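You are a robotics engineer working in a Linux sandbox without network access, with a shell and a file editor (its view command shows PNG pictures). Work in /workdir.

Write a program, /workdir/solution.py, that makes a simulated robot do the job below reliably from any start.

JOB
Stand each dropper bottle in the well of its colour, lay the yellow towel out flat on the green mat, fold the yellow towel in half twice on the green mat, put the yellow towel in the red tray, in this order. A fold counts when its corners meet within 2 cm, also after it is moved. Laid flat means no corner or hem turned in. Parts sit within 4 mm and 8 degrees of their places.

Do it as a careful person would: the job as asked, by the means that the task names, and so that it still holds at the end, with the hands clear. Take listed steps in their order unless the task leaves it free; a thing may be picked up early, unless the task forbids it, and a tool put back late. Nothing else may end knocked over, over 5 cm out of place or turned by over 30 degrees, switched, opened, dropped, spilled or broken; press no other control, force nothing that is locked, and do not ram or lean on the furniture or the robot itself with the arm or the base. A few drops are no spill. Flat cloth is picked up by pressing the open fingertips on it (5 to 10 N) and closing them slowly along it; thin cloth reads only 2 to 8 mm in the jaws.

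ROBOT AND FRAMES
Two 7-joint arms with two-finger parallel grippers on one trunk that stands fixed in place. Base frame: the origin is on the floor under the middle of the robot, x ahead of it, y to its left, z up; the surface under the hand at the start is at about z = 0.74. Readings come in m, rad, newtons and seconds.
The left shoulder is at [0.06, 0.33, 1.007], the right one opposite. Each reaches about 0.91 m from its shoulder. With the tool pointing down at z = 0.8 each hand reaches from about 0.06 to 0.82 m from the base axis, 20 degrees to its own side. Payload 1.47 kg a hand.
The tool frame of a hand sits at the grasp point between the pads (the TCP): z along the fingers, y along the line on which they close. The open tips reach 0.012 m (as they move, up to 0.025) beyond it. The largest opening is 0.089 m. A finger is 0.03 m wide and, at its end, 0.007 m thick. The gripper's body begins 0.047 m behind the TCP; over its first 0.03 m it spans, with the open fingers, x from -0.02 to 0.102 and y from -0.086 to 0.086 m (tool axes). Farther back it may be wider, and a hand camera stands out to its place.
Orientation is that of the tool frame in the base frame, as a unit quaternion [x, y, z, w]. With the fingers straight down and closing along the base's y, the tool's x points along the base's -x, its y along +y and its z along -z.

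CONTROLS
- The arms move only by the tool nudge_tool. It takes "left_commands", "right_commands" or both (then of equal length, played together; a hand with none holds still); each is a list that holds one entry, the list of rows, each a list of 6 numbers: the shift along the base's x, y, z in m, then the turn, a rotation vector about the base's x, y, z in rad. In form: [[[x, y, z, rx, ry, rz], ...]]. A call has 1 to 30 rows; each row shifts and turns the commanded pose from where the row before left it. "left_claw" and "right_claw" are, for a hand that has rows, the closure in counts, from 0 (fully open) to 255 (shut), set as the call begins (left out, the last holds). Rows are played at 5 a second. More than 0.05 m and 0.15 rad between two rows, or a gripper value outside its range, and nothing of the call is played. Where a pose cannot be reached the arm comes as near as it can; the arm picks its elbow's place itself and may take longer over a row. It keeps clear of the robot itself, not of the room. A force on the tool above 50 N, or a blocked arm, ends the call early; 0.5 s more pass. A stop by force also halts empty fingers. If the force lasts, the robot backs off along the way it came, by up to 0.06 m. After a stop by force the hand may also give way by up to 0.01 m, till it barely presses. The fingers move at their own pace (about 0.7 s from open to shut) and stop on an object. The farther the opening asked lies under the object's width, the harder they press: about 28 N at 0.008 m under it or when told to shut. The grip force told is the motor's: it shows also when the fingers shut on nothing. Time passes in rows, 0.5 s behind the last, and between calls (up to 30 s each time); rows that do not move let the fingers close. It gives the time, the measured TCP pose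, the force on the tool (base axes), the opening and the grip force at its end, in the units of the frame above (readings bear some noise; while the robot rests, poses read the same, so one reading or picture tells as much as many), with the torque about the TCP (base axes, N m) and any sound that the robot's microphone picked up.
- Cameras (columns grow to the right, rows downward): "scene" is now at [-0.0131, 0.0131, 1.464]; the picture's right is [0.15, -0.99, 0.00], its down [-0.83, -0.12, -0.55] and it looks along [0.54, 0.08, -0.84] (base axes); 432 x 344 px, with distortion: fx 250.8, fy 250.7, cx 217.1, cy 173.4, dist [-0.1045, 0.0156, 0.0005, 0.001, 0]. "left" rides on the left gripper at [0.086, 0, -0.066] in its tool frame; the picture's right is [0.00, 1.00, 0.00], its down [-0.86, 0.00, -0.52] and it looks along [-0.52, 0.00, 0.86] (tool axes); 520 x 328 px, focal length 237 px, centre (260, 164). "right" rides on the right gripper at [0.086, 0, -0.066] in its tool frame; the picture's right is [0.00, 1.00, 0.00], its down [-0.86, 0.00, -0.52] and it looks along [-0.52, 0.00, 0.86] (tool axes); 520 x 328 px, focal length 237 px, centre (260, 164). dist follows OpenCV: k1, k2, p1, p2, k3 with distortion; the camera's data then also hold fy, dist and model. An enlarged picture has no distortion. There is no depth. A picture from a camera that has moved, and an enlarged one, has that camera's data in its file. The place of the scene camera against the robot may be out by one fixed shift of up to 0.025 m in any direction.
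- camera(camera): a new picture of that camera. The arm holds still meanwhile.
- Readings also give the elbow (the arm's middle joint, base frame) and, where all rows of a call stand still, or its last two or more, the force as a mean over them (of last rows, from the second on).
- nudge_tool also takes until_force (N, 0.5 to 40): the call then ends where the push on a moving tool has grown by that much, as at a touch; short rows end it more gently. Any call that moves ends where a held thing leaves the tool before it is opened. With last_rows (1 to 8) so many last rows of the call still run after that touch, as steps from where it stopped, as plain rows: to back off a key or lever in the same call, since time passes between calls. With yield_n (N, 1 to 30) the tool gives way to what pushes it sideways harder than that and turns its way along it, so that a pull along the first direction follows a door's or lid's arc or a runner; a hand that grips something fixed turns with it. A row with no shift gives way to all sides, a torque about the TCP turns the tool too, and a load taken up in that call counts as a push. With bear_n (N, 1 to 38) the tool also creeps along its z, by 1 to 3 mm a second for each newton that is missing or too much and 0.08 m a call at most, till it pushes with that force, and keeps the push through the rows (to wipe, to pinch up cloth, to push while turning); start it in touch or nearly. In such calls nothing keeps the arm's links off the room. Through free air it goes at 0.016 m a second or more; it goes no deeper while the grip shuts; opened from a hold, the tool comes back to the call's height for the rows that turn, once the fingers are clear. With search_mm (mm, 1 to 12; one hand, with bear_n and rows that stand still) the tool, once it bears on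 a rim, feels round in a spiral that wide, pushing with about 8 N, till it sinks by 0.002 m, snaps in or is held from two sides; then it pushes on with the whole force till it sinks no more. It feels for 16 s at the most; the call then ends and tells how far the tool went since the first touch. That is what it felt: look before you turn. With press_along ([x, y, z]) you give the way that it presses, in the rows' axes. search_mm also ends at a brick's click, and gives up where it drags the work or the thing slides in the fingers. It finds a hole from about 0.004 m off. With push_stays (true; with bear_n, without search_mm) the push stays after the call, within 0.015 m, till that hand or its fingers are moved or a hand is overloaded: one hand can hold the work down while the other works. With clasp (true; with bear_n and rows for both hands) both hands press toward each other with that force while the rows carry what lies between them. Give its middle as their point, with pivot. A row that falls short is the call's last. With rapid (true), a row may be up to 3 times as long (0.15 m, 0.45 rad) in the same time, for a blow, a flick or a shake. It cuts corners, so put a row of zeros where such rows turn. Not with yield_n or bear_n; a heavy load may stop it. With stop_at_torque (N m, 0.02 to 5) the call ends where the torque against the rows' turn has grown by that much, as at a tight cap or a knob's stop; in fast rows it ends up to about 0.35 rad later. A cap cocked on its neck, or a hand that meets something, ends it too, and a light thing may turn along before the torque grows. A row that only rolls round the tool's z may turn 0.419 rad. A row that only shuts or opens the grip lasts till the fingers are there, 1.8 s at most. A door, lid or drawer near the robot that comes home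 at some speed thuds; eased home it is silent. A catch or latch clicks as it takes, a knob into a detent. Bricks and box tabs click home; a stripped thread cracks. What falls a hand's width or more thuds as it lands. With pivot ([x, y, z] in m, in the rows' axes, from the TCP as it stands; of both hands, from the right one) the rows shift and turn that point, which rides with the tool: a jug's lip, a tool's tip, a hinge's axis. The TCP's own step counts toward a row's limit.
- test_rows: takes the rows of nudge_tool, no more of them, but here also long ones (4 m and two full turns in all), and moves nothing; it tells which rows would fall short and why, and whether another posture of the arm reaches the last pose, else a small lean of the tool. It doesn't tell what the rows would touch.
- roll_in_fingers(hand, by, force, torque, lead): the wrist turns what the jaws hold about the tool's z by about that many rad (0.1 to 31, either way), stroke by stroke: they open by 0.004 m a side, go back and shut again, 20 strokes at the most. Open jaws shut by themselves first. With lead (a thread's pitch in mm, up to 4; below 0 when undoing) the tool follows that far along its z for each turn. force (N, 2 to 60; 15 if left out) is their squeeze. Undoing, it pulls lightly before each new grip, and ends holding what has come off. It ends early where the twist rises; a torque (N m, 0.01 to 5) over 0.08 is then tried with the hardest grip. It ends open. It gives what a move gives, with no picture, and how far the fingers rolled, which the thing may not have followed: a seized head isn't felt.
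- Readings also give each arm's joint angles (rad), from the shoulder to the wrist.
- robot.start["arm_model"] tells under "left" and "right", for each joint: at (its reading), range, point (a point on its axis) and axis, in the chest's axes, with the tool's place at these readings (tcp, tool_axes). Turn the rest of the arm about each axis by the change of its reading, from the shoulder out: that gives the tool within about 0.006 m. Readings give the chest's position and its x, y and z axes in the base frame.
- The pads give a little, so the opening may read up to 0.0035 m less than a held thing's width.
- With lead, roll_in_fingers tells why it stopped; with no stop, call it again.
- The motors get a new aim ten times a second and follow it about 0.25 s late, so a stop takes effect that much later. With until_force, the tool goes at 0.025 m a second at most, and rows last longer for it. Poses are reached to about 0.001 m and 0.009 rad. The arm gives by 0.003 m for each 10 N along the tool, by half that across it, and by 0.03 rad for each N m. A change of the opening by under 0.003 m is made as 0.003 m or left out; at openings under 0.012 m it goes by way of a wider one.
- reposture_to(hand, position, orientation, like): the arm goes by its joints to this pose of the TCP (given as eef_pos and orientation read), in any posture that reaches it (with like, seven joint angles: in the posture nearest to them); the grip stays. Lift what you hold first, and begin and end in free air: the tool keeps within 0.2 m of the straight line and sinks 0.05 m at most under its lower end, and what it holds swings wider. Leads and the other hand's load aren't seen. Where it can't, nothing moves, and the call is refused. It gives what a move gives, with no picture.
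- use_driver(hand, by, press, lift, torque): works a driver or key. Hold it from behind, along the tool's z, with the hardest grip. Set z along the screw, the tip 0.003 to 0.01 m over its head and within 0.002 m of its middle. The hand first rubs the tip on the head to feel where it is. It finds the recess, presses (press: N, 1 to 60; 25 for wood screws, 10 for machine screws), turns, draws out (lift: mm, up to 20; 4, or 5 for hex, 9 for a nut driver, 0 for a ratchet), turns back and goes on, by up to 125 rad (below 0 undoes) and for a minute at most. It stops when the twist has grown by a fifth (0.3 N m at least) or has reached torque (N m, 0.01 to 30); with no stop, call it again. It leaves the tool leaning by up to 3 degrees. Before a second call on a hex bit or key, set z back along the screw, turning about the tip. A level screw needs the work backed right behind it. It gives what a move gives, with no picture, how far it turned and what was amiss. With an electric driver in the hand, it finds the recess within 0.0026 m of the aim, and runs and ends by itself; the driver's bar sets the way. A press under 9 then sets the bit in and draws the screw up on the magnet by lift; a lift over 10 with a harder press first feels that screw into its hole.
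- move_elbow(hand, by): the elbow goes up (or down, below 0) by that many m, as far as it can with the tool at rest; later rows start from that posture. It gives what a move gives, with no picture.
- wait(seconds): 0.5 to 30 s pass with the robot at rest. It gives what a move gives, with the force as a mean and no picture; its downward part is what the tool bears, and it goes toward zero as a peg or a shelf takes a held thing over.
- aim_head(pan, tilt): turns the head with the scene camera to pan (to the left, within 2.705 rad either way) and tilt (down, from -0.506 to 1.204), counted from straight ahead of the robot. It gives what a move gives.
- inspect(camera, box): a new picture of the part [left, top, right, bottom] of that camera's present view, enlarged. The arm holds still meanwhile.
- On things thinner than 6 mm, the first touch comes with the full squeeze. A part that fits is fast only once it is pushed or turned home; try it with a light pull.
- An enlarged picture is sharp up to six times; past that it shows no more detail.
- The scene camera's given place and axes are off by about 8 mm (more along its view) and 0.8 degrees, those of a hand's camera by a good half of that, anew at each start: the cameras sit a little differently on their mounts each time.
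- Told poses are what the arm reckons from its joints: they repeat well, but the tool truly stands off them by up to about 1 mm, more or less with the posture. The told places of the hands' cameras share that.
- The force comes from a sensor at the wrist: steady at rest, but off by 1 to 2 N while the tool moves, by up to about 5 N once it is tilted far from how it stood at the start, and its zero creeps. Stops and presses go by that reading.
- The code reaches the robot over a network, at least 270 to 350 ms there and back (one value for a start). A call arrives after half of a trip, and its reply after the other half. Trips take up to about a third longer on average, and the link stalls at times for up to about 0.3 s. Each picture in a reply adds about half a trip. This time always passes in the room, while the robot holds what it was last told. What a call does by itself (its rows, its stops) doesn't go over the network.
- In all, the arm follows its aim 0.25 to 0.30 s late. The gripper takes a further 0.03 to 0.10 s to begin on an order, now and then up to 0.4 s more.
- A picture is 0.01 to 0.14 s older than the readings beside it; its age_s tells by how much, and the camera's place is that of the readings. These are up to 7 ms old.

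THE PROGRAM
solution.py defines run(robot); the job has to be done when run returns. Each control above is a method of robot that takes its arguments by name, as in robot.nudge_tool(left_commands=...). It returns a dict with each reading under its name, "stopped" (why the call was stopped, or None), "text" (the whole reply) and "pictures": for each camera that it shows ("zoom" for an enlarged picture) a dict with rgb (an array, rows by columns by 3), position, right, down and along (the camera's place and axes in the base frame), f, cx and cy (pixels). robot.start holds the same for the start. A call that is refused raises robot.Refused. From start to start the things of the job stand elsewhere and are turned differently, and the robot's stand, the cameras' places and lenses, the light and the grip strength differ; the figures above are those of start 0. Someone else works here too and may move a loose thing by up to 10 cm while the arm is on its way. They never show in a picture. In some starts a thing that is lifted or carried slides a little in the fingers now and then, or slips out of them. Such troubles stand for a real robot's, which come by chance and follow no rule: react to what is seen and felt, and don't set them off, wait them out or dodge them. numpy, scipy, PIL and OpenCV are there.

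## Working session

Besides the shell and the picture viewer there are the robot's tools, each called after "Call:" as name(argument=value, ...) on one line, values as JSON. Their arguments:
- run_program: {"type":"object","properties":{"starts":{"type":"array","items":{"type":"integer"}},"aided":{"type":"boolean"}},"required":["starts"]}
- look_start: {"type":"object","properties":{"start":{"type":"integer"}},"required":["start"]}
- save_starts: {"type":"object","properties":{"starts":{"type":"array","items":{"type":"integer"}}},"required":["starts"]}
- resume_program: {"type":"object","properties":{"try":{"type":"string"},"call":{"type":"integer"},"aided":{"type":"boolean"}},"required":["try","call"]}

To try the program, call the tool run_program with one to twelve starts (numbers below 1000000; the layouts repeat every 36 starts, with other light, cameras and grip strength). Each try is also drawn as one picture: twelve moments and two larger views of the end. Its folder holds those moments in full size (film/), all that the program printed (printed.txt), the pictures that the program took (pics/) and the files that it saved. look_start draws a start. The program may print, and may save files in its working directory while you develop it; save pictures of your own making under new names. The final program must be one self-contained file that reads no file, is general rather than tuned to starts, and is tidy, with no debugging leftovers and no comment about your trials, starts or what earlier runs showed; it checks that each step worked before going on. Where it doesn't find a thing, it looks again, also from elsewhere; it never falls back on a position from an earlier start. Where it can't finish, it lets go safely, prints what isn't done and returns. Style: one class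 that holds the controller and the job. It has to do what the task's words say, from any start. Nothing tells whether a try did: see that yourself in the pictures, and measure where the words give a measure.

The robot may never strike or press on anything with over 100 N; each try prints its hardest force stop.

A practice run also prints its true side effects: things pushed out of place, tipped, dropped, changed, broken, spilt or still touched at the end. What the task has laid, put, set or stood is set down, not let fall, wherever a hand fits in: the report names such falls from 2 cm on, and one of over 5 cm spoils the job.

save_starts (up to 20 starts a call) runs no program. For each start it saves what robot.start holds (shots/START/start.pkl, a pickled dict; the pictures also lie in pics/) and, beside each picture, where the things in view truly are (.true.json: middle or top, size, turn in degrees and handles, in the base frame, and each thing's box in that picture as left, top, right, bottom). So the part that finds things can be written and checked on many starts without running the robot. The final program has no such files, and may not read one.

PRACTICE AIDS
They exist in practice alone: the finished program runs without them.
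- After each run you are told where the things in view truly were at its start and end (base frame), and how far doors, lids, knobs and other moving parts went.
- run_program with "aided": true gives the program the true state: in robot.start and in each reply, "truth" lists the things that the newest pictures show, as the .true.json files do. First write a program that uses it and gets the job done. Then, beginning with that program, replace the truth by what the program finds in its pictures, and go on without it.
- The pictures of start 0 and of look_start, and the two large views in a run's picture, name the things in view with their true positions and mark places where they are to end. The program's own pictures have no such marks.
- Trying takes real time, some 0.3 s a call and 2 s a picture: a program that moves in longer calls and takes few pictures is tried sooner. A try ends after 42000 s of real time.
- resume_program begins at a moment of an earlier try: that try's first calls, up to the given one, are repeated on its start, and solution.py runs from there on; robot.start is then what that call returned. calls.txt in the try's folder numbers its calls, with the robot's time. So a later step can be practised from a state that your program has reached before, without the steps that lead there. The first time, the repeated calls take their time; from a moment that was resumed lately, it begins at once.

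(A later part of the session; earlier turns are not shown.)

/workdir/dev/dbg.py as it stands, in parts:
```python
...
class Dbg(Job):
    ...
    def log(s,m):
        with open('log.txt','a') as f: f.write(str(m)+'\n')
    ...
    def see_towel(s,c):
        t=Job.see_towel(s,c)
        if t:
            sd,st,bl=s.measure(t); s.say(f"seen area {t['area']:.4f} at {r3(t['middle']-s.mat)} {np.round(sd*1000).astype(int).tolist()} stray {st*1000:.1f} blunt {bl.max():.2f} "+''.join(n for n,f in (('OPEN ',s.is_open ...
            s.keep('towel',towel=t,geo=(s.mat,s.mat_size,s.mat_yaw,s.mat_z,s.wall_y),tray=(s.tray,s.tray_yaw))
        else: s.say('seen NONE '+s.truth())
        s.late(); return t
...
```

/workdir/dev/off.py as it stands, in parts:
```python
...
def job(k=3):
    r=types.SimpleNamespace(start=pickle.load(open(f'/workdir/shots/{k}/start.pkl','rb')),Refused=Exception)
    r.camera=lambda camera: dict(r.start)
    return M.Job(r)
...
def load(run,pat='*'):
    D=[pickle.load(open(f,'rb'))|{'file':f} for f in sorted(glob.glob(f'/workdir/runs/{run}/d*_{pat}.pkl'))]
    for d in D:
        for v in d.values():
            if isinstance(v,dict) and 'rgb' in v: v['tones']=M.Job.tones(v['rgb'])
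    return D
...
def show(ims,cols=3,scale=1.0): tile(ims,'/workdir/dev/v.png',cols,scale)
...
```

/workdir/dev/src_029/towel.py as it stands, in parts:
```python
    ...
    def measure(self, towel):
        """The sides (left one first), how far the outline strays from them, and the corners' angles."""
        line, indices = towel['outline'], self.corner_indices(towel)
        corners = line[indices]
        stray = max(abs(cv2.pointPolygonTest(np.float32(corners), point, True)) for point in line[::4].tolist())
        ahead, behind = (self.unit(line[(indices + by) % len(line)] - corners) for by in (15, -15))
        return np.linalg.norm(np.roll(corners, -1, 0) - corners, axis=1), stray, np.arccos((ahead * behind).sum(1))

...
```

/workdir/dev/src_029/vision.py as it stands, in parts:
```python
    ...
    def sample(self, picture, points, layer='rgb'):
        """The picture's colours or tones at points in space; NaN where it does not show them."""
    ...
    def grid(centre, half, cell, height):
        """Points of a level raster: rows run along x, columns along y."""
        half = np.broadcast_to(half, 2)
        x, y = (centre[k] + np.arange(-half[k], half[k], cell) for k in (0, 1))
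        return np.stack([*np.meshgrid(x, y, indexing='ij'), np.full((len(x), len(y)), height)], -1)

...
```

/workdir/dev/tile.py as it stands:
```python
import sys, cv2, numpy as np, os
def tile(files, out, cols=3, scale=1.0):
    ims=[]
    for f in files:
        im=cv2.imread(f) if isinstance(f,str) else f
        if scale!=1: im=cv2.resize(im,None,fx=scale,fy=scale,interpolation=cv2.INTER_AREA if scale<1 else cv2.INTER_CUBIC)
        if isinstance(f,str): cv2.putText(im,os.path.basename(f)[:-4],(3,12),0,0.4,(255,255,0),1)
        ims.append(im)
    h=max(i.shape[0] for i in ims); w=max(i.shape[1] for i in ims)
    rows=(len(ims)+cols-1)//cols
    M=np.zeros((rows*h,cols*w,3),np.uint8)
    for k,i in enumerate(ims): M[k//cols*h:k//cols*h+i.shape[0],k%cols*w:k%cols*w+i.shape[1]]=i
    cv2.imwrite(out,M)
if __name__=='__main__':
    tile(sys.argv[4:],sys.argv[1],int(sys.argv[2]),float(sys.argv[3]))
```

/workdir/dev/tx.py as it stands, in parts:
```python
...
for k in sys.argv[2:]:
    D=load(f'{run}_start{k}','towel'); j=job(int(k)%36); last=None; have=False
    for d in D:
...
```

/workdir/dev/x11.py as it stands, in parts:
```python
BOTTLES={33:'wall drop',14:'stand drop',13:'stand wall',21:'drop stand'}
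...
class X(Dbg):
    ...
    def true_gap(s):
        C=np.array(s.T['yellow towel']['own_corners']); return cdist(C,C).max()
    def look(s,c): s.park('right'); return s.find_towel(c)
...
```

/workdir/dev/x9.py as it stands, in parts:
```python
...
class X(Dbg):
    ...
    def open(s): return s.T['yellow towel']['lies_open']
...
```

```bash
cd /workdir; cat > dev/sq.py <<'E'
"one-line action/open sequence: sq.py RUN k.."
import re,sys
for k in sys.argv[2:]:
    out=[]
    for l in open(f'/workdir/runs/{sys.argv[1]}_start{k}/log.txt'):
        m=re.match(r'\[(\d+) [^\]]*\] (.*)',l)
        if not m: continue
        n,t=m.groups()
        if t.startswith('seen area'):
            o=re.search(r'open ([\d.]+) top ([\d.]+) gaps \[(.*)\]',t); e=re.search(r'est (\[.*?\])',t)
            g=[int(x) for x in o.group(3).split(',')] if o else [0]*6
            out.append((f"{round(float(o.group(1))*100)}" if o else '?')+('F' if 'FLAT' in t else 'O' if 'OPEN' in t else '')+(f"(e{e.group(1)[1:-1]} t{g[-1] if g[-1]<200 else g[1]})" if e else ''))
        elif t.startswith('SPREAD'): p=t.split(); out.append(f"S{'+' if p[-1][0]!='-' else '-'}{p[1]}{p[2]}")
        elif t.startswith('SLIDE True'): out.append('sl' if re.search(r', -?0.0\]',t) else 'ctr')
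        elif 'FAILED' in t: out.append('x')
        elif re.match('IRON|FOLD|CARRY|NEATEN|BRUSH|STOW|TRAIL|FETCH|DONE|BOTTLES|seen NONE|  laid|  ridge False|  lost|  no plan',t): out.append(t.split(' bias')[0].split(' | ')[0].strip().replace(' True',''))
    print(k+':',' '.join(out)); print()
E
python3 dev/sq.py 029 19 25 27 29 35 14 13; python3 dev/sq.py 028 0 1 3 4 17 18 22 24
```

```text
19: 22 S+c57d2 27 S+c63a2 39 S-c47b1 54 S+a0b3 79 sl 93 ctr 97 IRON False S-c2b1 90 sl 99 ctr 99 IRON 88 S+d1a2 65 S-c27b28 78 sl 90 S+d2a1 91 sl 99F FOLD1 laid L0 49(e2, 10 t7) FOLD2 laid L2 28(e25 t22) NEATEN 27(e25 t22) NEATEN 27(e26 t23) BRUSH [-21.2, 15.6] 27(e25 t23) S-c3b143 26 S+a94b23 26 S+a1c135 37

25: 18 S+c79d36 19 S+c2d63 32 S-c4b2 83 sl 92 S+d1a1 88 sl 99F FOLD1 laid L0 50(e4, 11 t8) FOLD2 laid L1 31(e75 t99) S-a1b118 32 S+d2b1 42 S-c27b1 85 sl 99 IRON 85 S+d2a1 90 sl 91 S-c3b28 65 S+d1a30 88 sl 95 ctr 96 IRON 80 S-c2b2 73 S+d1a10 80

27: 20 S+c79d1 34 S-b1d2 32 S+a16d25 43 S-c1d28 64 S+c3b2 91 sl 97 IRON 88 S-d3a1 78 sl 89 S+c28b28 73 S-d3a2 86 sl 98 ctr 99 IRON 88 S+c2b2 72 S+b1a2 92 sl 98 ctr 98 IRON 87 S-c2d1 91 sl 98 IRON 88 S+b2a2 91

29: 19 S+c85d5 35 S+c1a1 41 S-c33b2 41 S+a1b2 37 S-a38c8 35 S+a6b1 74 S+a2b1 81 sl 96 IRON 84 S-d2c1 82 sl 97 IRON 85 S+a1b1 93 sl 97 IRON 87 S-d2c2 97 sl 100F FOLD1 laid L0 49(e2, 6 t10) FOLD2 laid L1 29(e53 t52) S+b142d128 x 24

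35: 24 S-c99a4 28 S-c87a45 33 S+b2a19 72 S-c2b30 77 sl 96 ctr 98 IRON 83 S+d1a2 93 sl 98 IRON 92 sl 95 ctr 96 IRON 78 S-c3b14 86 sl 96 IRON 84 S+d1a1 70 S-c26b27 76 S+d1a1 85 sl 88 S-c28b28 83 sl 90 S+d2a2 90 sl 99 IRON 87 sl 94 IRON 84 S-c1b30 81

14: x x x BOTTLES 19 S+c70d11 38 S+c1a57 33 S-c1b0 41 S+d1a65 54 S-d1c1 89 sl 99 ctr 100F FOLD1 laid L0 51(e12, 3 t10) S-d2c2 53 S+a98b1 53 S-d1c1 84 sl 98 ctr 98 IRON 87 S+a1b2 79

13: x BOTTLES 23 S+a3c54 29 S-b1c41 57 S+a2d2 94 sl 98 IRON 88 sl 95 IRON 80 sl 91 S-b1c1 85 sl 97 ctr 99 IRON 88 sl 95 ctr 97 IRON 82 sl 92 S+d3c3 95 sl 98F FOLD1 laid L0 50(e4, 8 t6) FOLD2 laid L1 26(e14 t18) CARRY Vs real no plan CARRY Ap real 28(e49 t49) 28(e50 t49)

0: 18 S-c82a7 32 S+c1d2 40 S+d1a3 64 S+c2d1 90 sl 96 S+d2a3 81 sl 98 S+c2d1 83 sl 88 S-b15a1 92 sl 99F FOLD1 laid 51 FOLD2 laid 27 STOW 26 DONE 5

1: 21 TRAIL 28 S+b1d4 50 S-b1c1 91 sl 100O ctr 99F FOLD1 laid 50 FOLD2 laid 26 STOW 26 DONE 5 seen NONE open 0.26 top 0.758 gaps [4, 5, 6, 7, 7, 7] 26 TRAIL False TRAIL False TRAIL False TRAIL False FETCH TRAIL False 26 TRAIL False TRAIL False TRAIL False TRAIL False FETCH TRAIL False 26 TRAIL False TRAIL False TRAIL False TRAIL False FETCH TRAIL False 26 TRAIL False TRAIL False TRAIL False TRAIL False FETCH TRAIL False 26 TRAIL False TRAIL False TRAIL False TRAIL False FETCH TRAIL False 26 TRAIL False TRAIL False TRAIL False TRAIL False FETCH TRAIL False 26 TRAIL False TRAIL False TRAIL False TRAIL False FETCH TRAIL False 26 TRAIL False TRAIL False TRAIL False TRAIL False FETCH TRAIL False 26 TRAIL False TRAIL False TRAIL False TRAIL False FETCH TRAIL False 26 TRAIL False TRAIL False TRAIL False TRAIL False FETCH TRAIL False 26 TRAIL False TRAIL False TRAIL False TRAIL False FETCH TRAIL False 26 TRAIL False TRAIL False TRAIL False TRAIL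 False FETCH TRAIL False 26 TRAIL False TRAIL False TRAIL False TRAIL False FETCH TRAIL False 26 TRAIL False TRAIL False TRAIL False TRAIL False FETCH TRAIL False 26 TRAIL False TRAIL False TRAIL False TRAIL False FETCH TRAIL False 26 TRAIL False TRAIL False TRAIL False TRAIL False FETCH TRAIL False 26 TRAIL False TRAIL False TRAIL False TRAIL False FETCH TRAIL False 26 TRAIL False TRAIL False TRAIL False TRAIL False FETCH TRAIL False 26 TRAIL False TRAIL False TRAIL False TRAIL False FETCH TRAIL False 26 TRAIL False TRAIL False TRAIL False TRAIL False FETCH TRAIL False 26 TRAIL False TRAIL False TRAIL False TRAIL False FETCH TRAIL False 26 TRAIL False TRAIL False TRAIL False TRAIL False FETCH TRAIL False 26 TRAIL False TRAIL False TRAIL False TRAIL False FETCH TRAIL False 26 TRAIL False TRAIL False TRAIL False TRAIL False FETCH TRAIL False 26 TRAIL False TRAIL False TRAIL False TRAIL False FETCH TRAIL False 26 TRAIL False TRAIL False TRAIL False TRAIL False FETCH TRAIL False 26 TRAIL False TRAIL False TRAIL False TRAIL False FETCH TRAIL False 26 TRAIL False TRAIL False TRAIL False TRAIL False FETCH TRAIL False 26 TRAIL False TRAIL False TRAIL False TRAIL False FETCH TRAIL False 26 TRAIL False TRAIL False TRAIL False TRAIL False FETCH TRAIL False 26 TRAIL False TRAIL False TRAIL False TRAIL False FETCH TRAIL False 26 TRAIL False TRAIL False TRAIL False TRAIL False FETCH TRAIL False 26 TRAIL False TRAIL False TRAIL False TRAIL False FETCH TRAIL False 26 TRAIL False TRAIL False TRAIL False TRAIL False FETCH TRAIL False 26 TRAIL False TRAIL False TRAIL False TRAIL False FETCH TRAIL False 26 TRAIL False TRAIL False TRAIL False TRAIL False FETCH TRAIL False 26 TRAIL False TRAIL False TRAIL False TRAIL False FETCH TRAIL False 26 TRAIL False TRAIL False TRAIL False TRAIL False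 FETCH TRAIL False 26 TRAIL False TRAIL False TRAIL False TRAIL False FETCH TRAIL False 26 TRAIL False TRAIL False TRAIL False TRAIL False FETCH TRAIL False 26 TRAIL False TRAIL False TRAIL False TRAIL False FETCH TRAIL False 26 TRAIL False TRAIL False TRAIL False TRAIL False FETCH TRAIL False 26 TRAIL False TRAIL False TRAIL False TRAIL False FETCH TRAIL False 26 TRAIL False TRAIL False TRAIL False TRAIL False FETCH TRAIL False 26 TRAIL False TRAIL False TRAIL False TRAIL False FETCH TRAIL False 26 DONE 1

3: 19 S-c97a3 x 17 S+d1c50 38 S-a26b1 24 S+c1b27 40 S-d91c2 x 33 S-c2b32 29 S+d8c2 35 S+d36c12 43 S+c2b2 93 sl 98 S-a0b1 85 sl 100 S-b3c1 92

4: 21 S+c92a5 23 S+c59a1 35 S-c80d0 67 S+a3d2 87 sl 97 sl 98O ctr 98 sl 98O ctr 98 sl 98 S-b1c0 91 sl 99 S+a3d12 92 sl 99 sl 100 S-b1c1 88 sl 96 S+a3d5 95 sl 99F FOLD1 laid 50 FOLD2 laid 26 STOW 27

17: 22 S+c83d20 30 S-c42b3 64 S+d70a2 63 S-c19b3 68 S+d14a1 76 sl 84 sl 89 S-c4b12 73 S+d1a1 86 sl 98 sl 97 S-c4b4 94 sl 98O ctr 100F FOLD1 laid 50 FOLD2 laid 26 STOW 26

18: 21 S+d2a2 x 18 S+d1a31 51 S-a28b1 48 S+c2b1 66 S+b2a14 83 sl 94 sl 99O ctr 99F FOLD1 laid 50 FOLD2 laid 26 STOW 27 TRAIL False TRAIL False TRAIL False TRAIL False FETCH TRAIL False 27 TRAIL False TRAIL False TRAIL False TRAIL False FETCH TRAIL False 27 TRAIL False TRAIL False TRAIL False TRAIL False FETCH TRAIL False 27 TRAIL False TRAIL False TRAIL False TRAIL False FETCH TRAIL False 27 TRAIL False TRAIL False TRAIL False TRAIL False FETCH TRAIL False 27 TRAIL False TRAIL False TRAIL False TRAIL False FETCH TRAIL False 27 TRAIL False TRAIL False TRAIL False TRAIL False FETCH TRAIL False 27 TRAIL False TRAIL False TRAIL False TRAIL False FETCH TRAIL False 27 TRAIL False TRAIL False TRAIL False TRAIL False FETCH TRAIL False 27 TRAIL False TRAIL False TRAIL False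 TRAIL False FETCH TRAIL False 27 TRAIL False TRAIL False TRAIL False TRAIL False FETCH TRAIL False 27 TRAIL False TRAIL False TRAIL False TRAIL False FETCH TRAIL False 27 TRAIL False TRAIL False TRAIL False TRAIL False FETCH TRAIL False 27 TRAIL False TRAIL False TRAIL False TRAIL False FETCH TRAIL False 27 TRAIL False TRAIL False TRAIL False TRAIL False FETCH TRAIL False 27 TRAIL False TRAIL False TRAIL False TRAIL False FETCH TRAIL False 27 TRAIL False TRAIL False TRAIL False TRAIL False FETCH TRAIL False 27 TRAIL False TRAIL False TRAIL False TRAIL False FETCH TRAIL False 27 TRAIL False TRAIL False TRAIL False TRAIL False TRAIL False FETCH TRAIL False 27 TRAIL False TRAIL False TRAIL False TRAIL False FETCH TRAIL False 27 TRAIL False TRAIL False TRAIL False TRAIL False FETCH TRAIL False 27 TRAIL False TRAIL False TRAIL False TRAIL False FETCH TRAIL False 27 TRAIL False TRAIL False TRAIL False TRAIL False FETCH TRAIL False 27 TRAIL False TRAIL False TRAIL False TRAIL False FETCH TRAIL False 27 TRAIL False TRAIL False TRAIL False TRAIL False FETCH TRAIL False 27 TRAIL False TRAIL False TRAIL False TRAIL False FETCH TRAIL False 27 TRAIL False TRAIL False TRAIL False TRAIL False FETCH TRAIL False 27 TRAIL False TRAIL False TRAIL False TRAIL False FETCH TRAIL False 27 TRAIL False TRAIL False TRAIL False TRAIL False FETCH TRAIL False 27 TRAIL False TRAIL False TRAIL False TRAIL False FETCH TRAIL False 27 TRAIL False TRAIL False TRAIL False TRAIL False FETCH TRAIL False 27 TRAIL False TRAIL False TRAIL False TRAIL False FETCH TRAIL False 27 TRAIL False TRAIL False TRAIL False TRAIL False FETCH TRAIL False 27

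22: 22 S+c93d3 27 S-b2a1 27 S+c90a1 x 26 S+c7a3 28 S+c3a32 32 S+c3a37 36 S-c1d1 86 sl 97 S+b3a6 93 sl 99F FOLD1 laid 50 FOLD2 laid 27 S+a142d195 x 18 S+c27d69 x 20

24: 23 S-c74a3 35 S+c35d2 84 sl 92 S-b2a1 87 sl 95 S+c3d2 82 sl 97 S-b2a2 85 sl 97 S+c3d2 80 sl 97 S-b2a2 81 sl 95 S+c2d13 92 sl 100O ctr 100F FOLD1 laid 50 FOLD2 laid 28 STOW 26
```

```bash
cd /workdir/dev; cat > tz.py <<'E'
"views after given log tags: tz.py RUN TAG before after k.. (pairs)"
from off import *
import re
run,tag,before,after=sys.argv[1],sys.argv[2],int(sys.argv[3]),int(sys.argv[4]); ims=[]; H=float(os.environ.get('H',0.21)); n=int(os.environ.get('PX',380))
for k in sys.argv[5:]:
    L=open(f'/workdir/runs/{run}_start{k}/log.txt').read(); ns=[int(x) for x in re.findall(r'\[(\d+) [^\]]*\] +'+tag,L)]
    D=load(f'{run}_start{k}','towel'); j=job(int(k)%36); N=np.array([d['n'] for d in D])
    for m in ns[:int(os.environ.get('M',9))]:
        i=np.searchsorted(N,m,side='right')
        for d in (D[min(max(q,0),len(D)-1)] for q in range(i-before,i+after)):
            j.mat,j.mat_size,j.mat_yaw,j.mat_z,j.wall_y=d['geo']; j.mount=d['mount']; t=d['towel']; T=d['truth'].get('yellow towel',{})
            cell=2*H/n; pts=j.grid(t['middle'],H,cell,j.mat_z+0.004); im=np.nan_to_num(j.sample(t['picture'],pts))[::-1,::-1,::-1]; im=np.clip(im[:n,:n]*200/np.percentile(im,97),0,255).astype(np.uint8).copy()
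            P=lambda p: (int(round(n-1-(p[1]-pts[0,0,1])/cell)),int(round(n-1-(p[0]-pts[0,0,0])/cell)))
            for c,q in zip('abcd',T.get('own_corners',[])): cv2.circle(im,P(q),2,(0,0,255),-1); cv2.putText(im,f"{c}{round(q[2]*1000-742)}",P(q),0,0.4,(255,255,255),1)
            cv2.putText(im,f"{k} n{d['n']} {T.get('lies_open')} top{round(T.get('top_z',0)*1000-742)}",(3,14),0,0.5,(255,255,255),1); ims.append(im)
show(ims[:int(os.environ.get('N',16))],int(os.environ.get('C',4)),1)
E
M=2 python3 tz.py 029 'IRON True' 1 1 3 19 25 27 29; grep -n -B12 -A3 'IRON True' ../runs/029_start25/log.txt | head -30 | cut -c1-200
```

```text
46-   plan FAILED [('left', 30), ('right', 30)]
47-   plan FAILED [('left', 30), ('right', 30)]
48-[265 t=583 r=3995] SPREAD d2 b1 apart 0.262 way 1.0
49-[272 t=610 r=4164]   pinch True calls 4 {'l': 0.0044, 'r': 0.0028}
50-[294 t=649 r=4518] seen area 0.0370 at [-0.072, -0.007] [217, 169, 117, 281] stray 29.6 blunt 2.68 | open 0.42 top 0.779 gaps [8, 194, 195, 247, 275, 282]
51-   plan FAILED [('left', 30), ('right', 30)]
52-[295 t=653 r=4531] SPREAD c27 b1 apart 0.260 way -1.0
53-[302 t=675 r=4650]   pinch True calls 4 {'l': 0.0032, 'r': 0.0028}
54-   (317 nudge_tool) stopped in row 3 (left hand): the held thing left the tool; the commanded pose is now the measured one
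55-[327 t=722 r=4997] seen area 0.0749 at [0.039, -0.017] [261, 271, 271, 297] stray 19.6 blunt 1.94 | open 0.85 top 0.771 gaps [263, 273, 273, 297, 379, 403]
56-[334 t=740 r=5087] SLIDE True [-0.06, 0.0]
57-[339 t=746 r=5107] seen area 0.0878 at [0.0, -0.012] [290, 286, 292, 297] stray 5.6 blunt 1.90 | open 0.99 top 0.751 gaps [288, 292, 294, 298, 409, 420]
58:[353 t=780 r=5270] IRON True
59-[360 t=789 r=5295] seen area 0.0759 at [0.008, -0.008] [288, 291, 265, 271] stray 15.0 blunt 1.87 | open 0.85 top 0.755 gaps [266, 273, 289, 291, 368, 421]
60-   plan FAILED [('left', 30), ('right', 30)]
61-[361 t=793 r=5307] SPREAD d2 a1 apart 0.271 way 1.0
--
70-   (425 nudge_tool) left hand out of reach, approached as far as the arm can: row 1 (row 1: the arm is stretched; short by 0.003 m and 0.0 rad)
71-   (426 nudge_tool) left hand out of reach, approached as far as the arm can: row 1 (row 1: the arm is stretched; short by 0.005 m and 0.0 rad)
72-[434 t=950 r=6310] seen area 0.0579 at [0.017, -0.008] [223, 281, 173, 300] stray 7.9 blunt 2.22 | open 0.65 top 0.771 gaps [103, 225, 284, 297, 317, 337]
73-   plan FAILED [('left', 30), ('right', 30)]
74-[435 t=954 r=6321] SPREAD d1 a30 apart 0.299 way 1.0
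75-[443 t=978 r=6477]   pinch True calls 5 {'l': 0.0028, 'r': 0.0028}
76-   (458 nudge_tool) stopped in row 3 (left hand): the held thing left the tool; the commanded pose is now the measured one
77-[466 t=1016 r=6806] seen area 0.0773 at [-0.056, -0.008] [280, 294, 244, 284] stray 11.8 blunt 1.99 | open 0.88 top 0.76 gaps [217, 282, 287, 296, 370, 395]
78-[474 t=1036 r=6872] SLIDE True [0.06, 0.0]
79-[479 t=1044 r=6896] seen area 0.0835 at [-0.007, -0.005] [286, 295, 255, 295] stray 13.3 blunt 2.01 | open 0.95 top 0.768 gaps [256, 287, 293, 297, 394, 407]
80-[488 t=1065 r=6979] SLIDE True [0.006, 0.01]
81-[493 t=1072 r=7007] seen area 0.0848 at [-0.004, 0.008] [282, 295, 276, 287] stray 7.3 blunt 1.94 | open 0.96 top 0.752 gaps [278, 284, 289, 298, 401, 412]
82:[508 t=1106 r=7235] IRON True
```

View /workdir/dev/v.png

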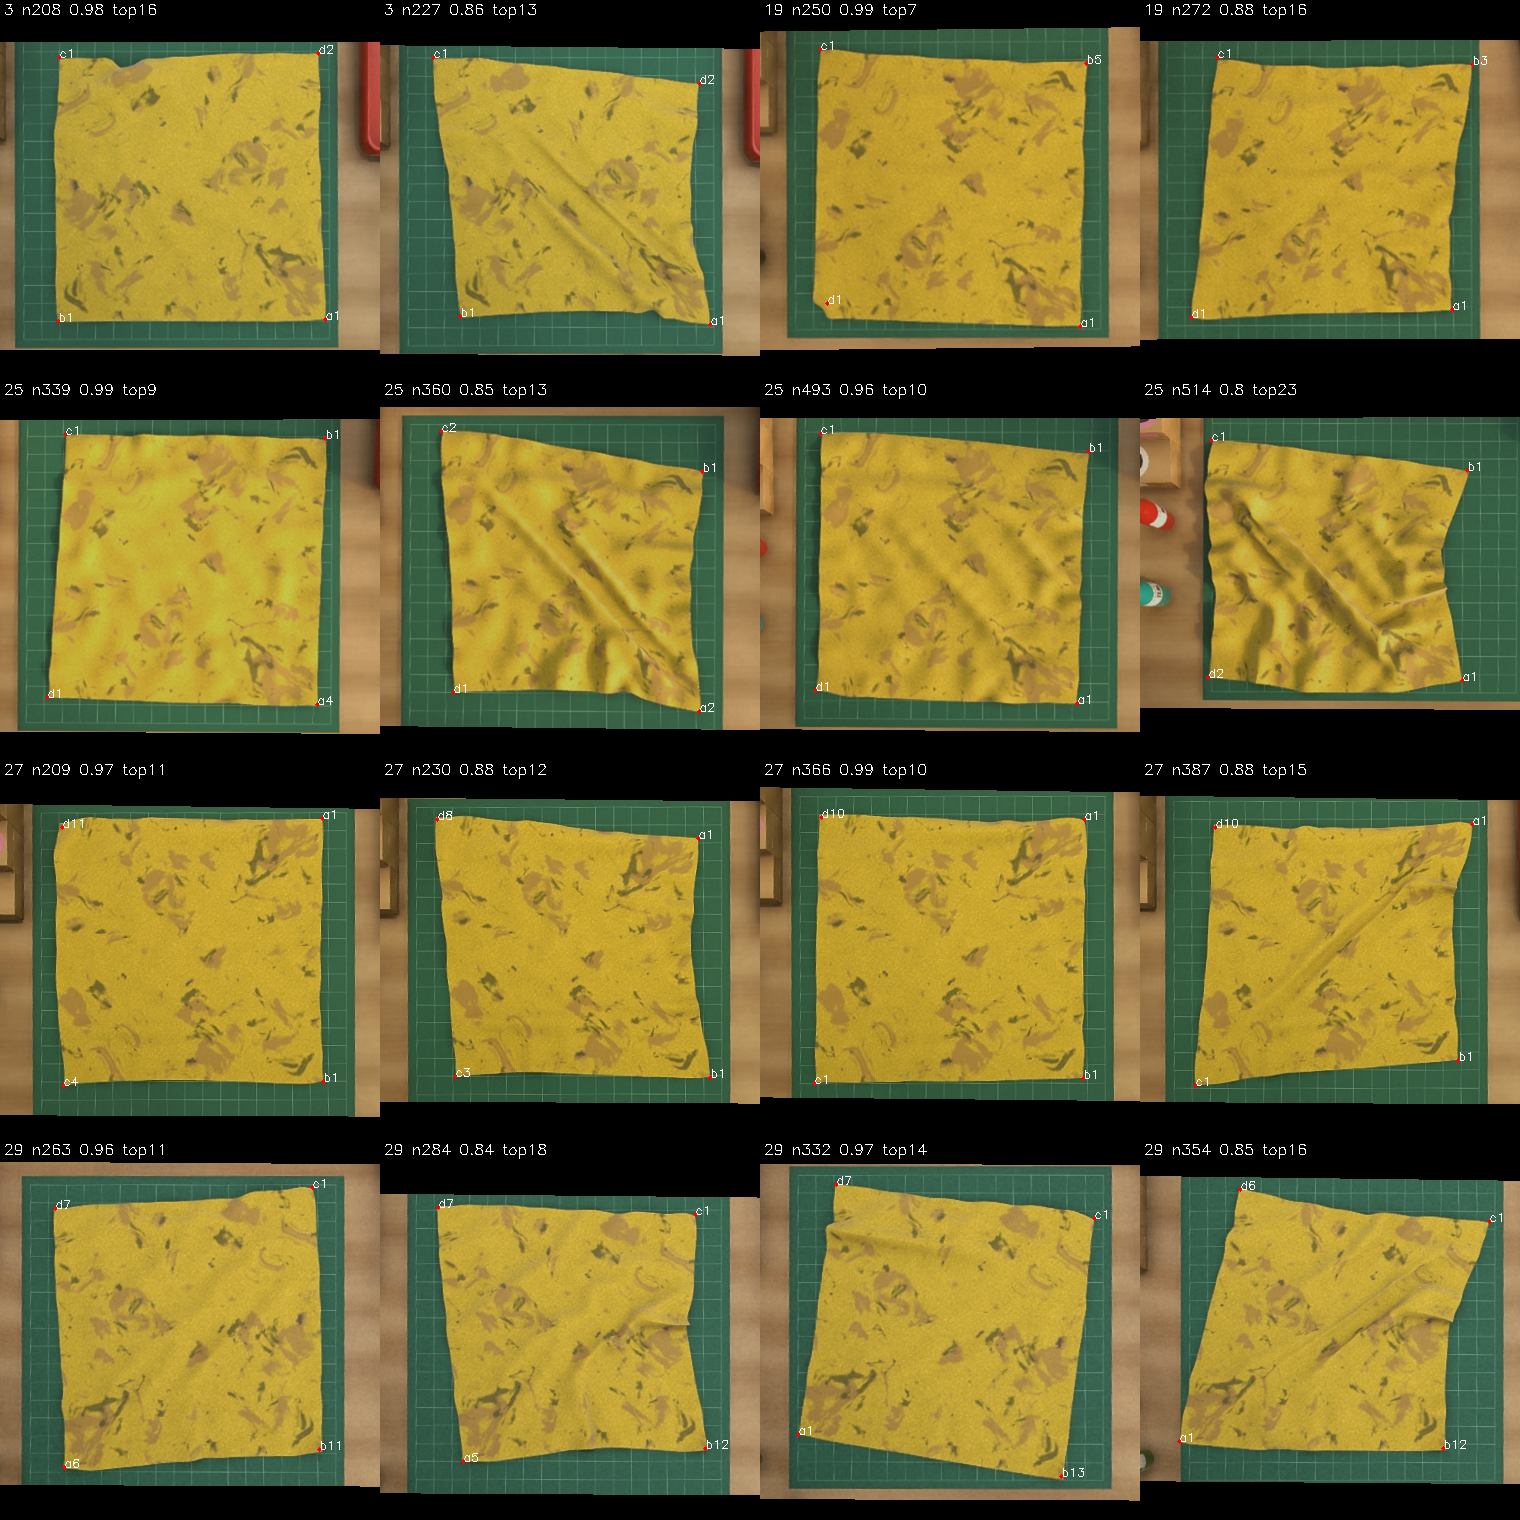

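```bash
cd /workdir/runs; for k in 14 15 29 33; do echo == $k; grep -n -B3 -A2 -i 'force' 029_start$k/log.txt | grep -v 'plan FAILED' | cut -c1-230 | awk 'length>5' | grep -B3 -A2 -E 'above|over|[5-9][0-9] N|1[0-9][0-9] N' | head -24; done; cat 029_start14/printed.txt | head
```

```text
== 14
167-[805 t=1550 r=8115] seen area 0.0866 at [0.031, 0.016] [295, 275, 294, 293] stray 9.0 blunt 1.83 | open 0.98 top 0.756 gaps [276, 294, 294, 297, 408, 414]
168-[812 t=1568 r=8193] SLIDE True [-0.034, -0.015]
169-[817 t=1575 r=8215] seen area 0.0865 at [-0.002, 0.0] [293, 274, 294, 294] stray 8.5 blunt 1.89 | open 0.98 top 0.756 gaps [276, 294, 294, 297, 408, 413]
170:   (824 nudge_tool) stopped in row 5 (right hand): the force on the tool passed its limit at 123 N (the readings are from after the stop); the command
171-[833 t=1611 r=8440] IRON True
172-[839 t=1620 r=8470] seen area 0.0776 at [0.003, 0.001] [284, 287, 261, 278] stray 9.4 blunt 1.83 | open 0.87 top 0.754 gaps [263, 279, 286, 289, 378, 410]
== 15
42-[239 t=542 r=3684] seen area 0.0828 at [-0.036, -0.002] [286, 292, 269, 294] stray 5.8 blunt 1.87 | open 0.92 top 0.763 gaps [253, 287, 290, 292, 382, 411]
43-[247 t=563 r=3793] SLIDE True [0.033, 0.005]
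44-[252 t=570 r=3816] seen area 0.0846 at [0.003, -0.007] [292, 292, 272, 294] stray 7.7 blunt 1.87 | open 0.95 top 0.757 gaps [258, 291, 291, 294, 389, 412]
45:   (263 nudge_tool) stopped in row 7 (left hand): the force on the tool passed its limit at 74 N (the readings are from after the stop); the commanded
46-[267 t=603 r=4048] IRON True
47-[274 t=612 r=4078] seen area 0.0775 at [0.034, -0.029] [288, 279, 263, 289] stray 10.9 blunt 1.91 | open 0.87 top 0.758 gaps [250, 280, 291, 292, 381, 405]
== 29
20-[128 t=282 r=2283] SPREAD a1 b2 apart 0.220 way 1.0
21-[135 t=310 r=2469]   pinch True calls 5 {'l': 0.0073, 'r': 0.0033}
22:   (148 nudge_tool) stopped in row 1 (right hand): the force on the tool passed its limit at 50 N (the readings are from after the stop) (hand on the 
23:   (153 nudge_tool) stopped in row 2 (left hand): the force on the tool passed its limit at 74 N (the readings are from after the stop) (hand on the o
24-[156 t=346 r=2867] seen area 0.0324 at [-0.014, -0.042] [154, 320, 68, 233] stray 41.1 blunt 3.03 | open 0.37 top 0.785 gaps [61, 150, 197, 216, 231, 332]
== 33
29-[126 t=231 r=672] aim fallen black err [0.3, -0.5, -1.4] axis 141 {'name': 'black dropper bottle', 'centre': [0.556, 0.46, 0.753], 'size': [0.025, 0.025, 0.077], 'yaw': -130.0, 'tilt': 90, 'foot_top_z': [0.735, 0.77]}
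30-[126 t=231 r=672]   fallen plan black NONE
31-   plan {'left': (0, 7.56, True)} cpu 0.1
32:   (127 reposture_to) stopped (left hand): the force on the tool passed its limit at 50 N (the readings are from after the stop); the commanded pose is 
33-[132 t=252 r=733] pushed black True | l [0.53, 0.439, 0.919] F[-0.3, 0.9, -0.3] w0.0
34-[132 t=252 r=733] righted black True standing False
```

```bash
cd /workdir/dev; grep -h -E 'ridge|laid L[12]' ../runs/02[89]_start*/log.txt | cut -c1-220; H=0.17 M=1 python3 tz.py 029 'FOLD2' 1 1 3 19 25 29 13
```

```text
[347 t=754 r=5212]   ridge True calls 6 | l [0.549, 0.075, 0.801] F[-1.1, 0.4, -0.3] w0.0042 | r [0.426, 0.074, 0.815] F[1.1, -0.3, -0.2] w0.0027
[179 t=402 r=2639]   ridge True calls 3 | l [0.583, 0.026, 0.798] F[-0.1, 0.2, -0.4] w0.0048 | r [0.456, 0.025, 0.816] F[0.7, -0.3, 0.1] w0.0028
[404 t=886 r=5827]   ridge True calls 3 | l [0.622, 0.025, 0.798] F[-0.4, 0.3, -0.1] w0.0041 | r [0.495, 0.024, 0.814] F[0.2, -0.3, -0.1] w0.0041
[253 t=572 r=4112]   ridge True calls 3 | l [0.678, 0.024, 0.8] F[-0.3, 0.2, -0.3] w0.0048 | r [0.545, 0.019, 0.813] F[0.5, -0.3, -0.3] w0.004
[343 t=752 r=5621]   ridge True calls 3 | l [0.58, 0.076, 0.801] F[-0.7, 0.1, -0.5] w0.004 | r [0.457, 0.072, 0.815] F[0.5, 0.7, -0.7] w0.004
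[436 t=910 r=5829]   ridge True calls 3 | l [0.578, 0.124, 0.801] F[0.0, 1.0, -1.0] w0.004 | r [0.454, 0.124, 0.815] F[-0.3, -0.4, -0.2] w0.0032
[465 t=963 r=6118]   ridge True calls 3 | l [0.623, 0.122, 0.798] F[-0.1, -0.3, 0.8] w0.0041 | r [0.5, 0.124, 0.814] F[0.8, -0.2, 0.8] w0.0032
[876 t=1736 r=7836]   ridge True calls 3 | l [0.625, 0.076, 0.799] F[0.0, 0.3, -0.5] w0.0039 | r [0.497, 0.075, 0.814] F[0.2, -1.1, -0.4] w0.0028
[881 t=1748 r=8062]   laid L1
[424 t=971 r=6065]   ridge True calls 3 | l [0.585, 0.076, 0.803] F[0.1, -0.2, -0.3] w0.0036 | r [0.458, 0.072, 0.818] F[1.2, 0.6, 0.5] w0.0032
[429 t=985 r=6186]   laid L2
[222 t=484 r=3227]   ridge True calls 3 | l [0.581, 0.022, 0.799] F[-0.2, -0.3, 0.0] w0.0108 | r [0.46, 0.024, 0.815] F[-0.4, 0.4, -0.4] w0.0028
[227 t=496 r=3339]   laid L1
[502 t=1100 r=7793]   ridge True calls 3 | l [0.582, 0.024, 0.798] F[-0.2, -1.4, 0.3] w0.0044 | r [0.456, 0.022, 0.813] F[-0.1, -0.6, -0.4] w0.0029
[507 t=1113 r=8053]   laid L1
[305 t=679 r=4641]   ridge True calls 3 | l [0.583, 0.026, 0.796] F[0.2, -0.1, -0.5] w0.0097 | r [0.455, 0.023, 0.814] F[0.3, 0.3, -0.1] w0.0036
[310 t=692 r=4794]   laid L1
```

View /workdir/dev/v.png

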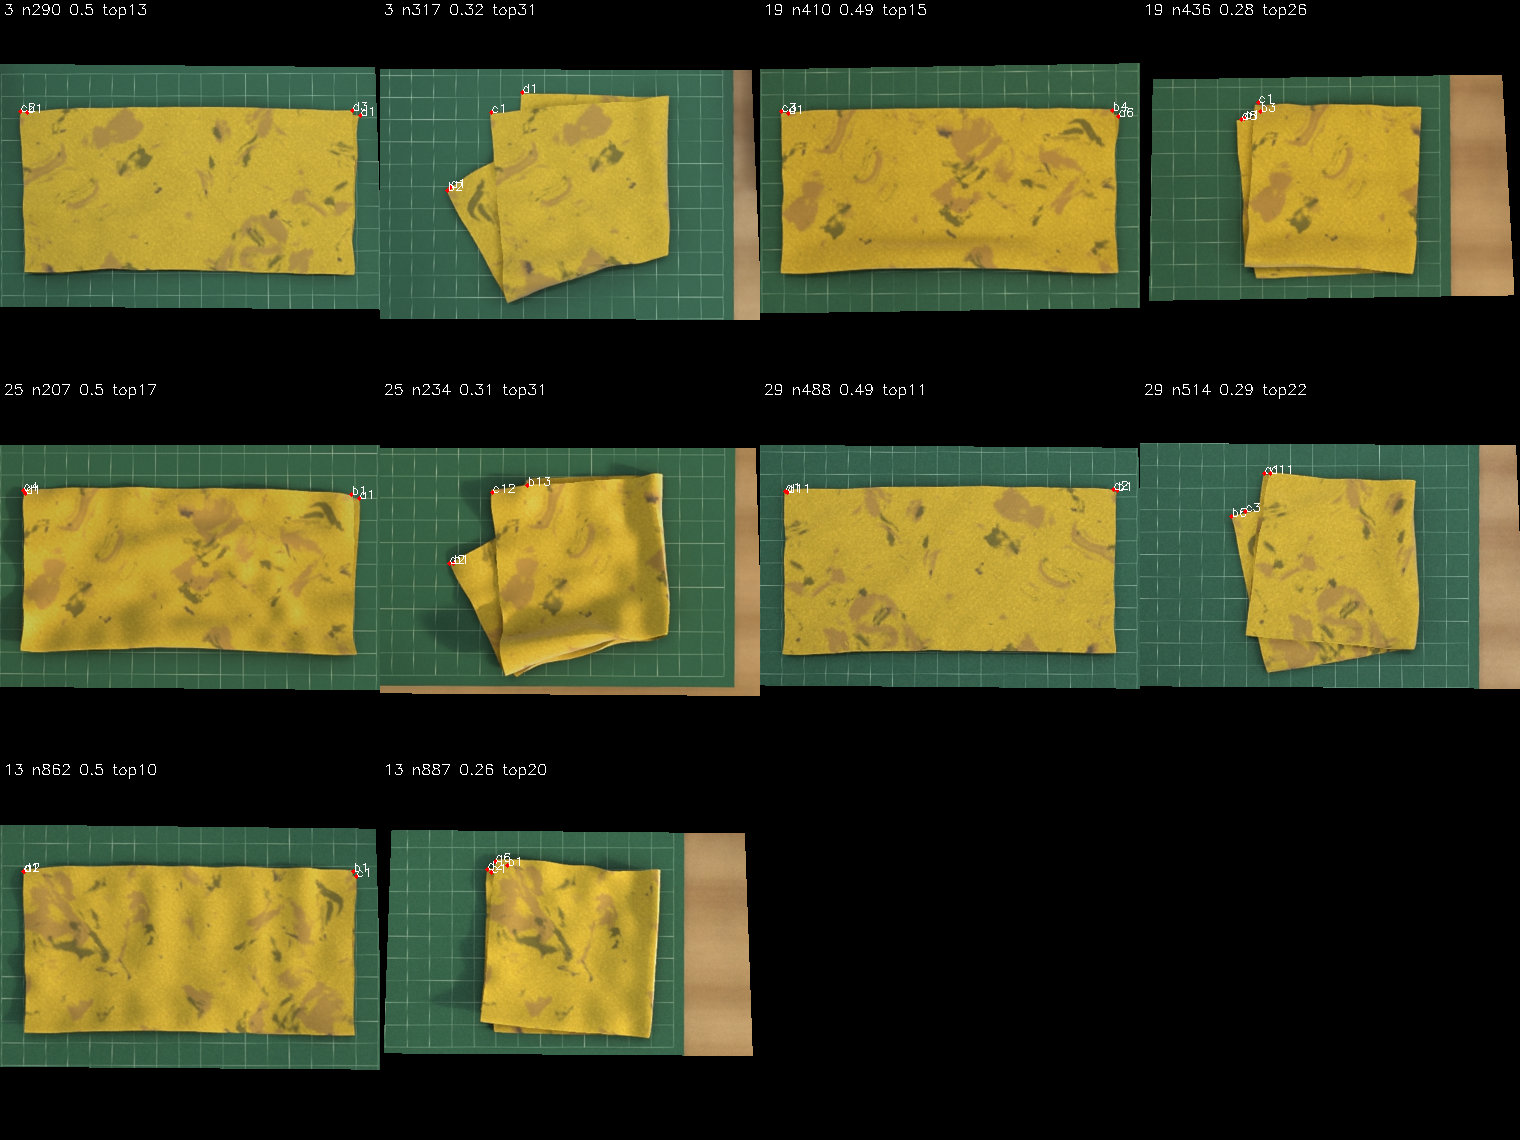

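```bash
cd /workdir/dev; cat > tn.py <<'E'
"near-flat views: tn.py lo hi first count RUN:k.."
from off import *
lo,hi,first,count=float(sys.argv[1]),float(sys.argv[2]),int(sys.argv[3]),int(sys.argv[4]); ims=[]; H=0.175; n=330
for run in sys.argv[5:]:
  for f in sorted(glob.glob(f'/workdir/runs/{run}_start*')):
    k=int(f.split('start')[1]); D=load(os.path.basename(f),'towel'); j=job(k%36); prev=0
    for d in D:
        T=d['truth'].get('yellow towel',{}); o=T.get('lies_open',0); was=prev; prev=o
        if not lo<=o<=hi or lo<=was<=hi: continue
        j.mat,j.mat_size,j.mat_yaw,j.mat_z,j.wall_y=d['geo']; j.mount=d['mount']; t=d['towel']; sd,st,an=j.measure(t)
        cell=2*H/n; pts=j.grid(t['middle'],H,cell,j.mat_z+0.002); im=np.nan_to_num(j.sample(t['picture'],pts))[::-1,::-1,::-1]; im=np.clip(im[:n,:n]*200/np.percentile(im,97),0,255).astype(np.uint8).copy()
        P=lambda p: (int(round(n-1-(p[1]-pts[0,0,1])/cell)),int(round(n-1-(p[0]-pts[0,0,0])/cell)))
        for c,q in zip('abcd',T.get('own_corners',[])): cv2.circle(im,P(q),2,(0,0,255),-1); cv2.putText(im,f"{round(q[2]*1000-742)}",np.clip(np.add(P(q),(-6,-5)),12,n-20),0,0.4,(255,255,255),1)
        for i,s in enumerate((f"{run}/{k} n{d['n']} {o} top{round(T.get('top_z',0)*1000-742)}",f"{np.round(sd*1000).astype(int).tolist()} s{st*1000:.0f}",f"{np.round(an,2).tolist()}")): cv2.putText(im,s,(55,150+18*i),0,0.48,(90,0,0),1)
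        ims.append(im)
print(len(ims)); show(ims[first:first+count],5,1)
E
python3 tn.py 0.945 1.0 0 25 029
```

```text
32
```

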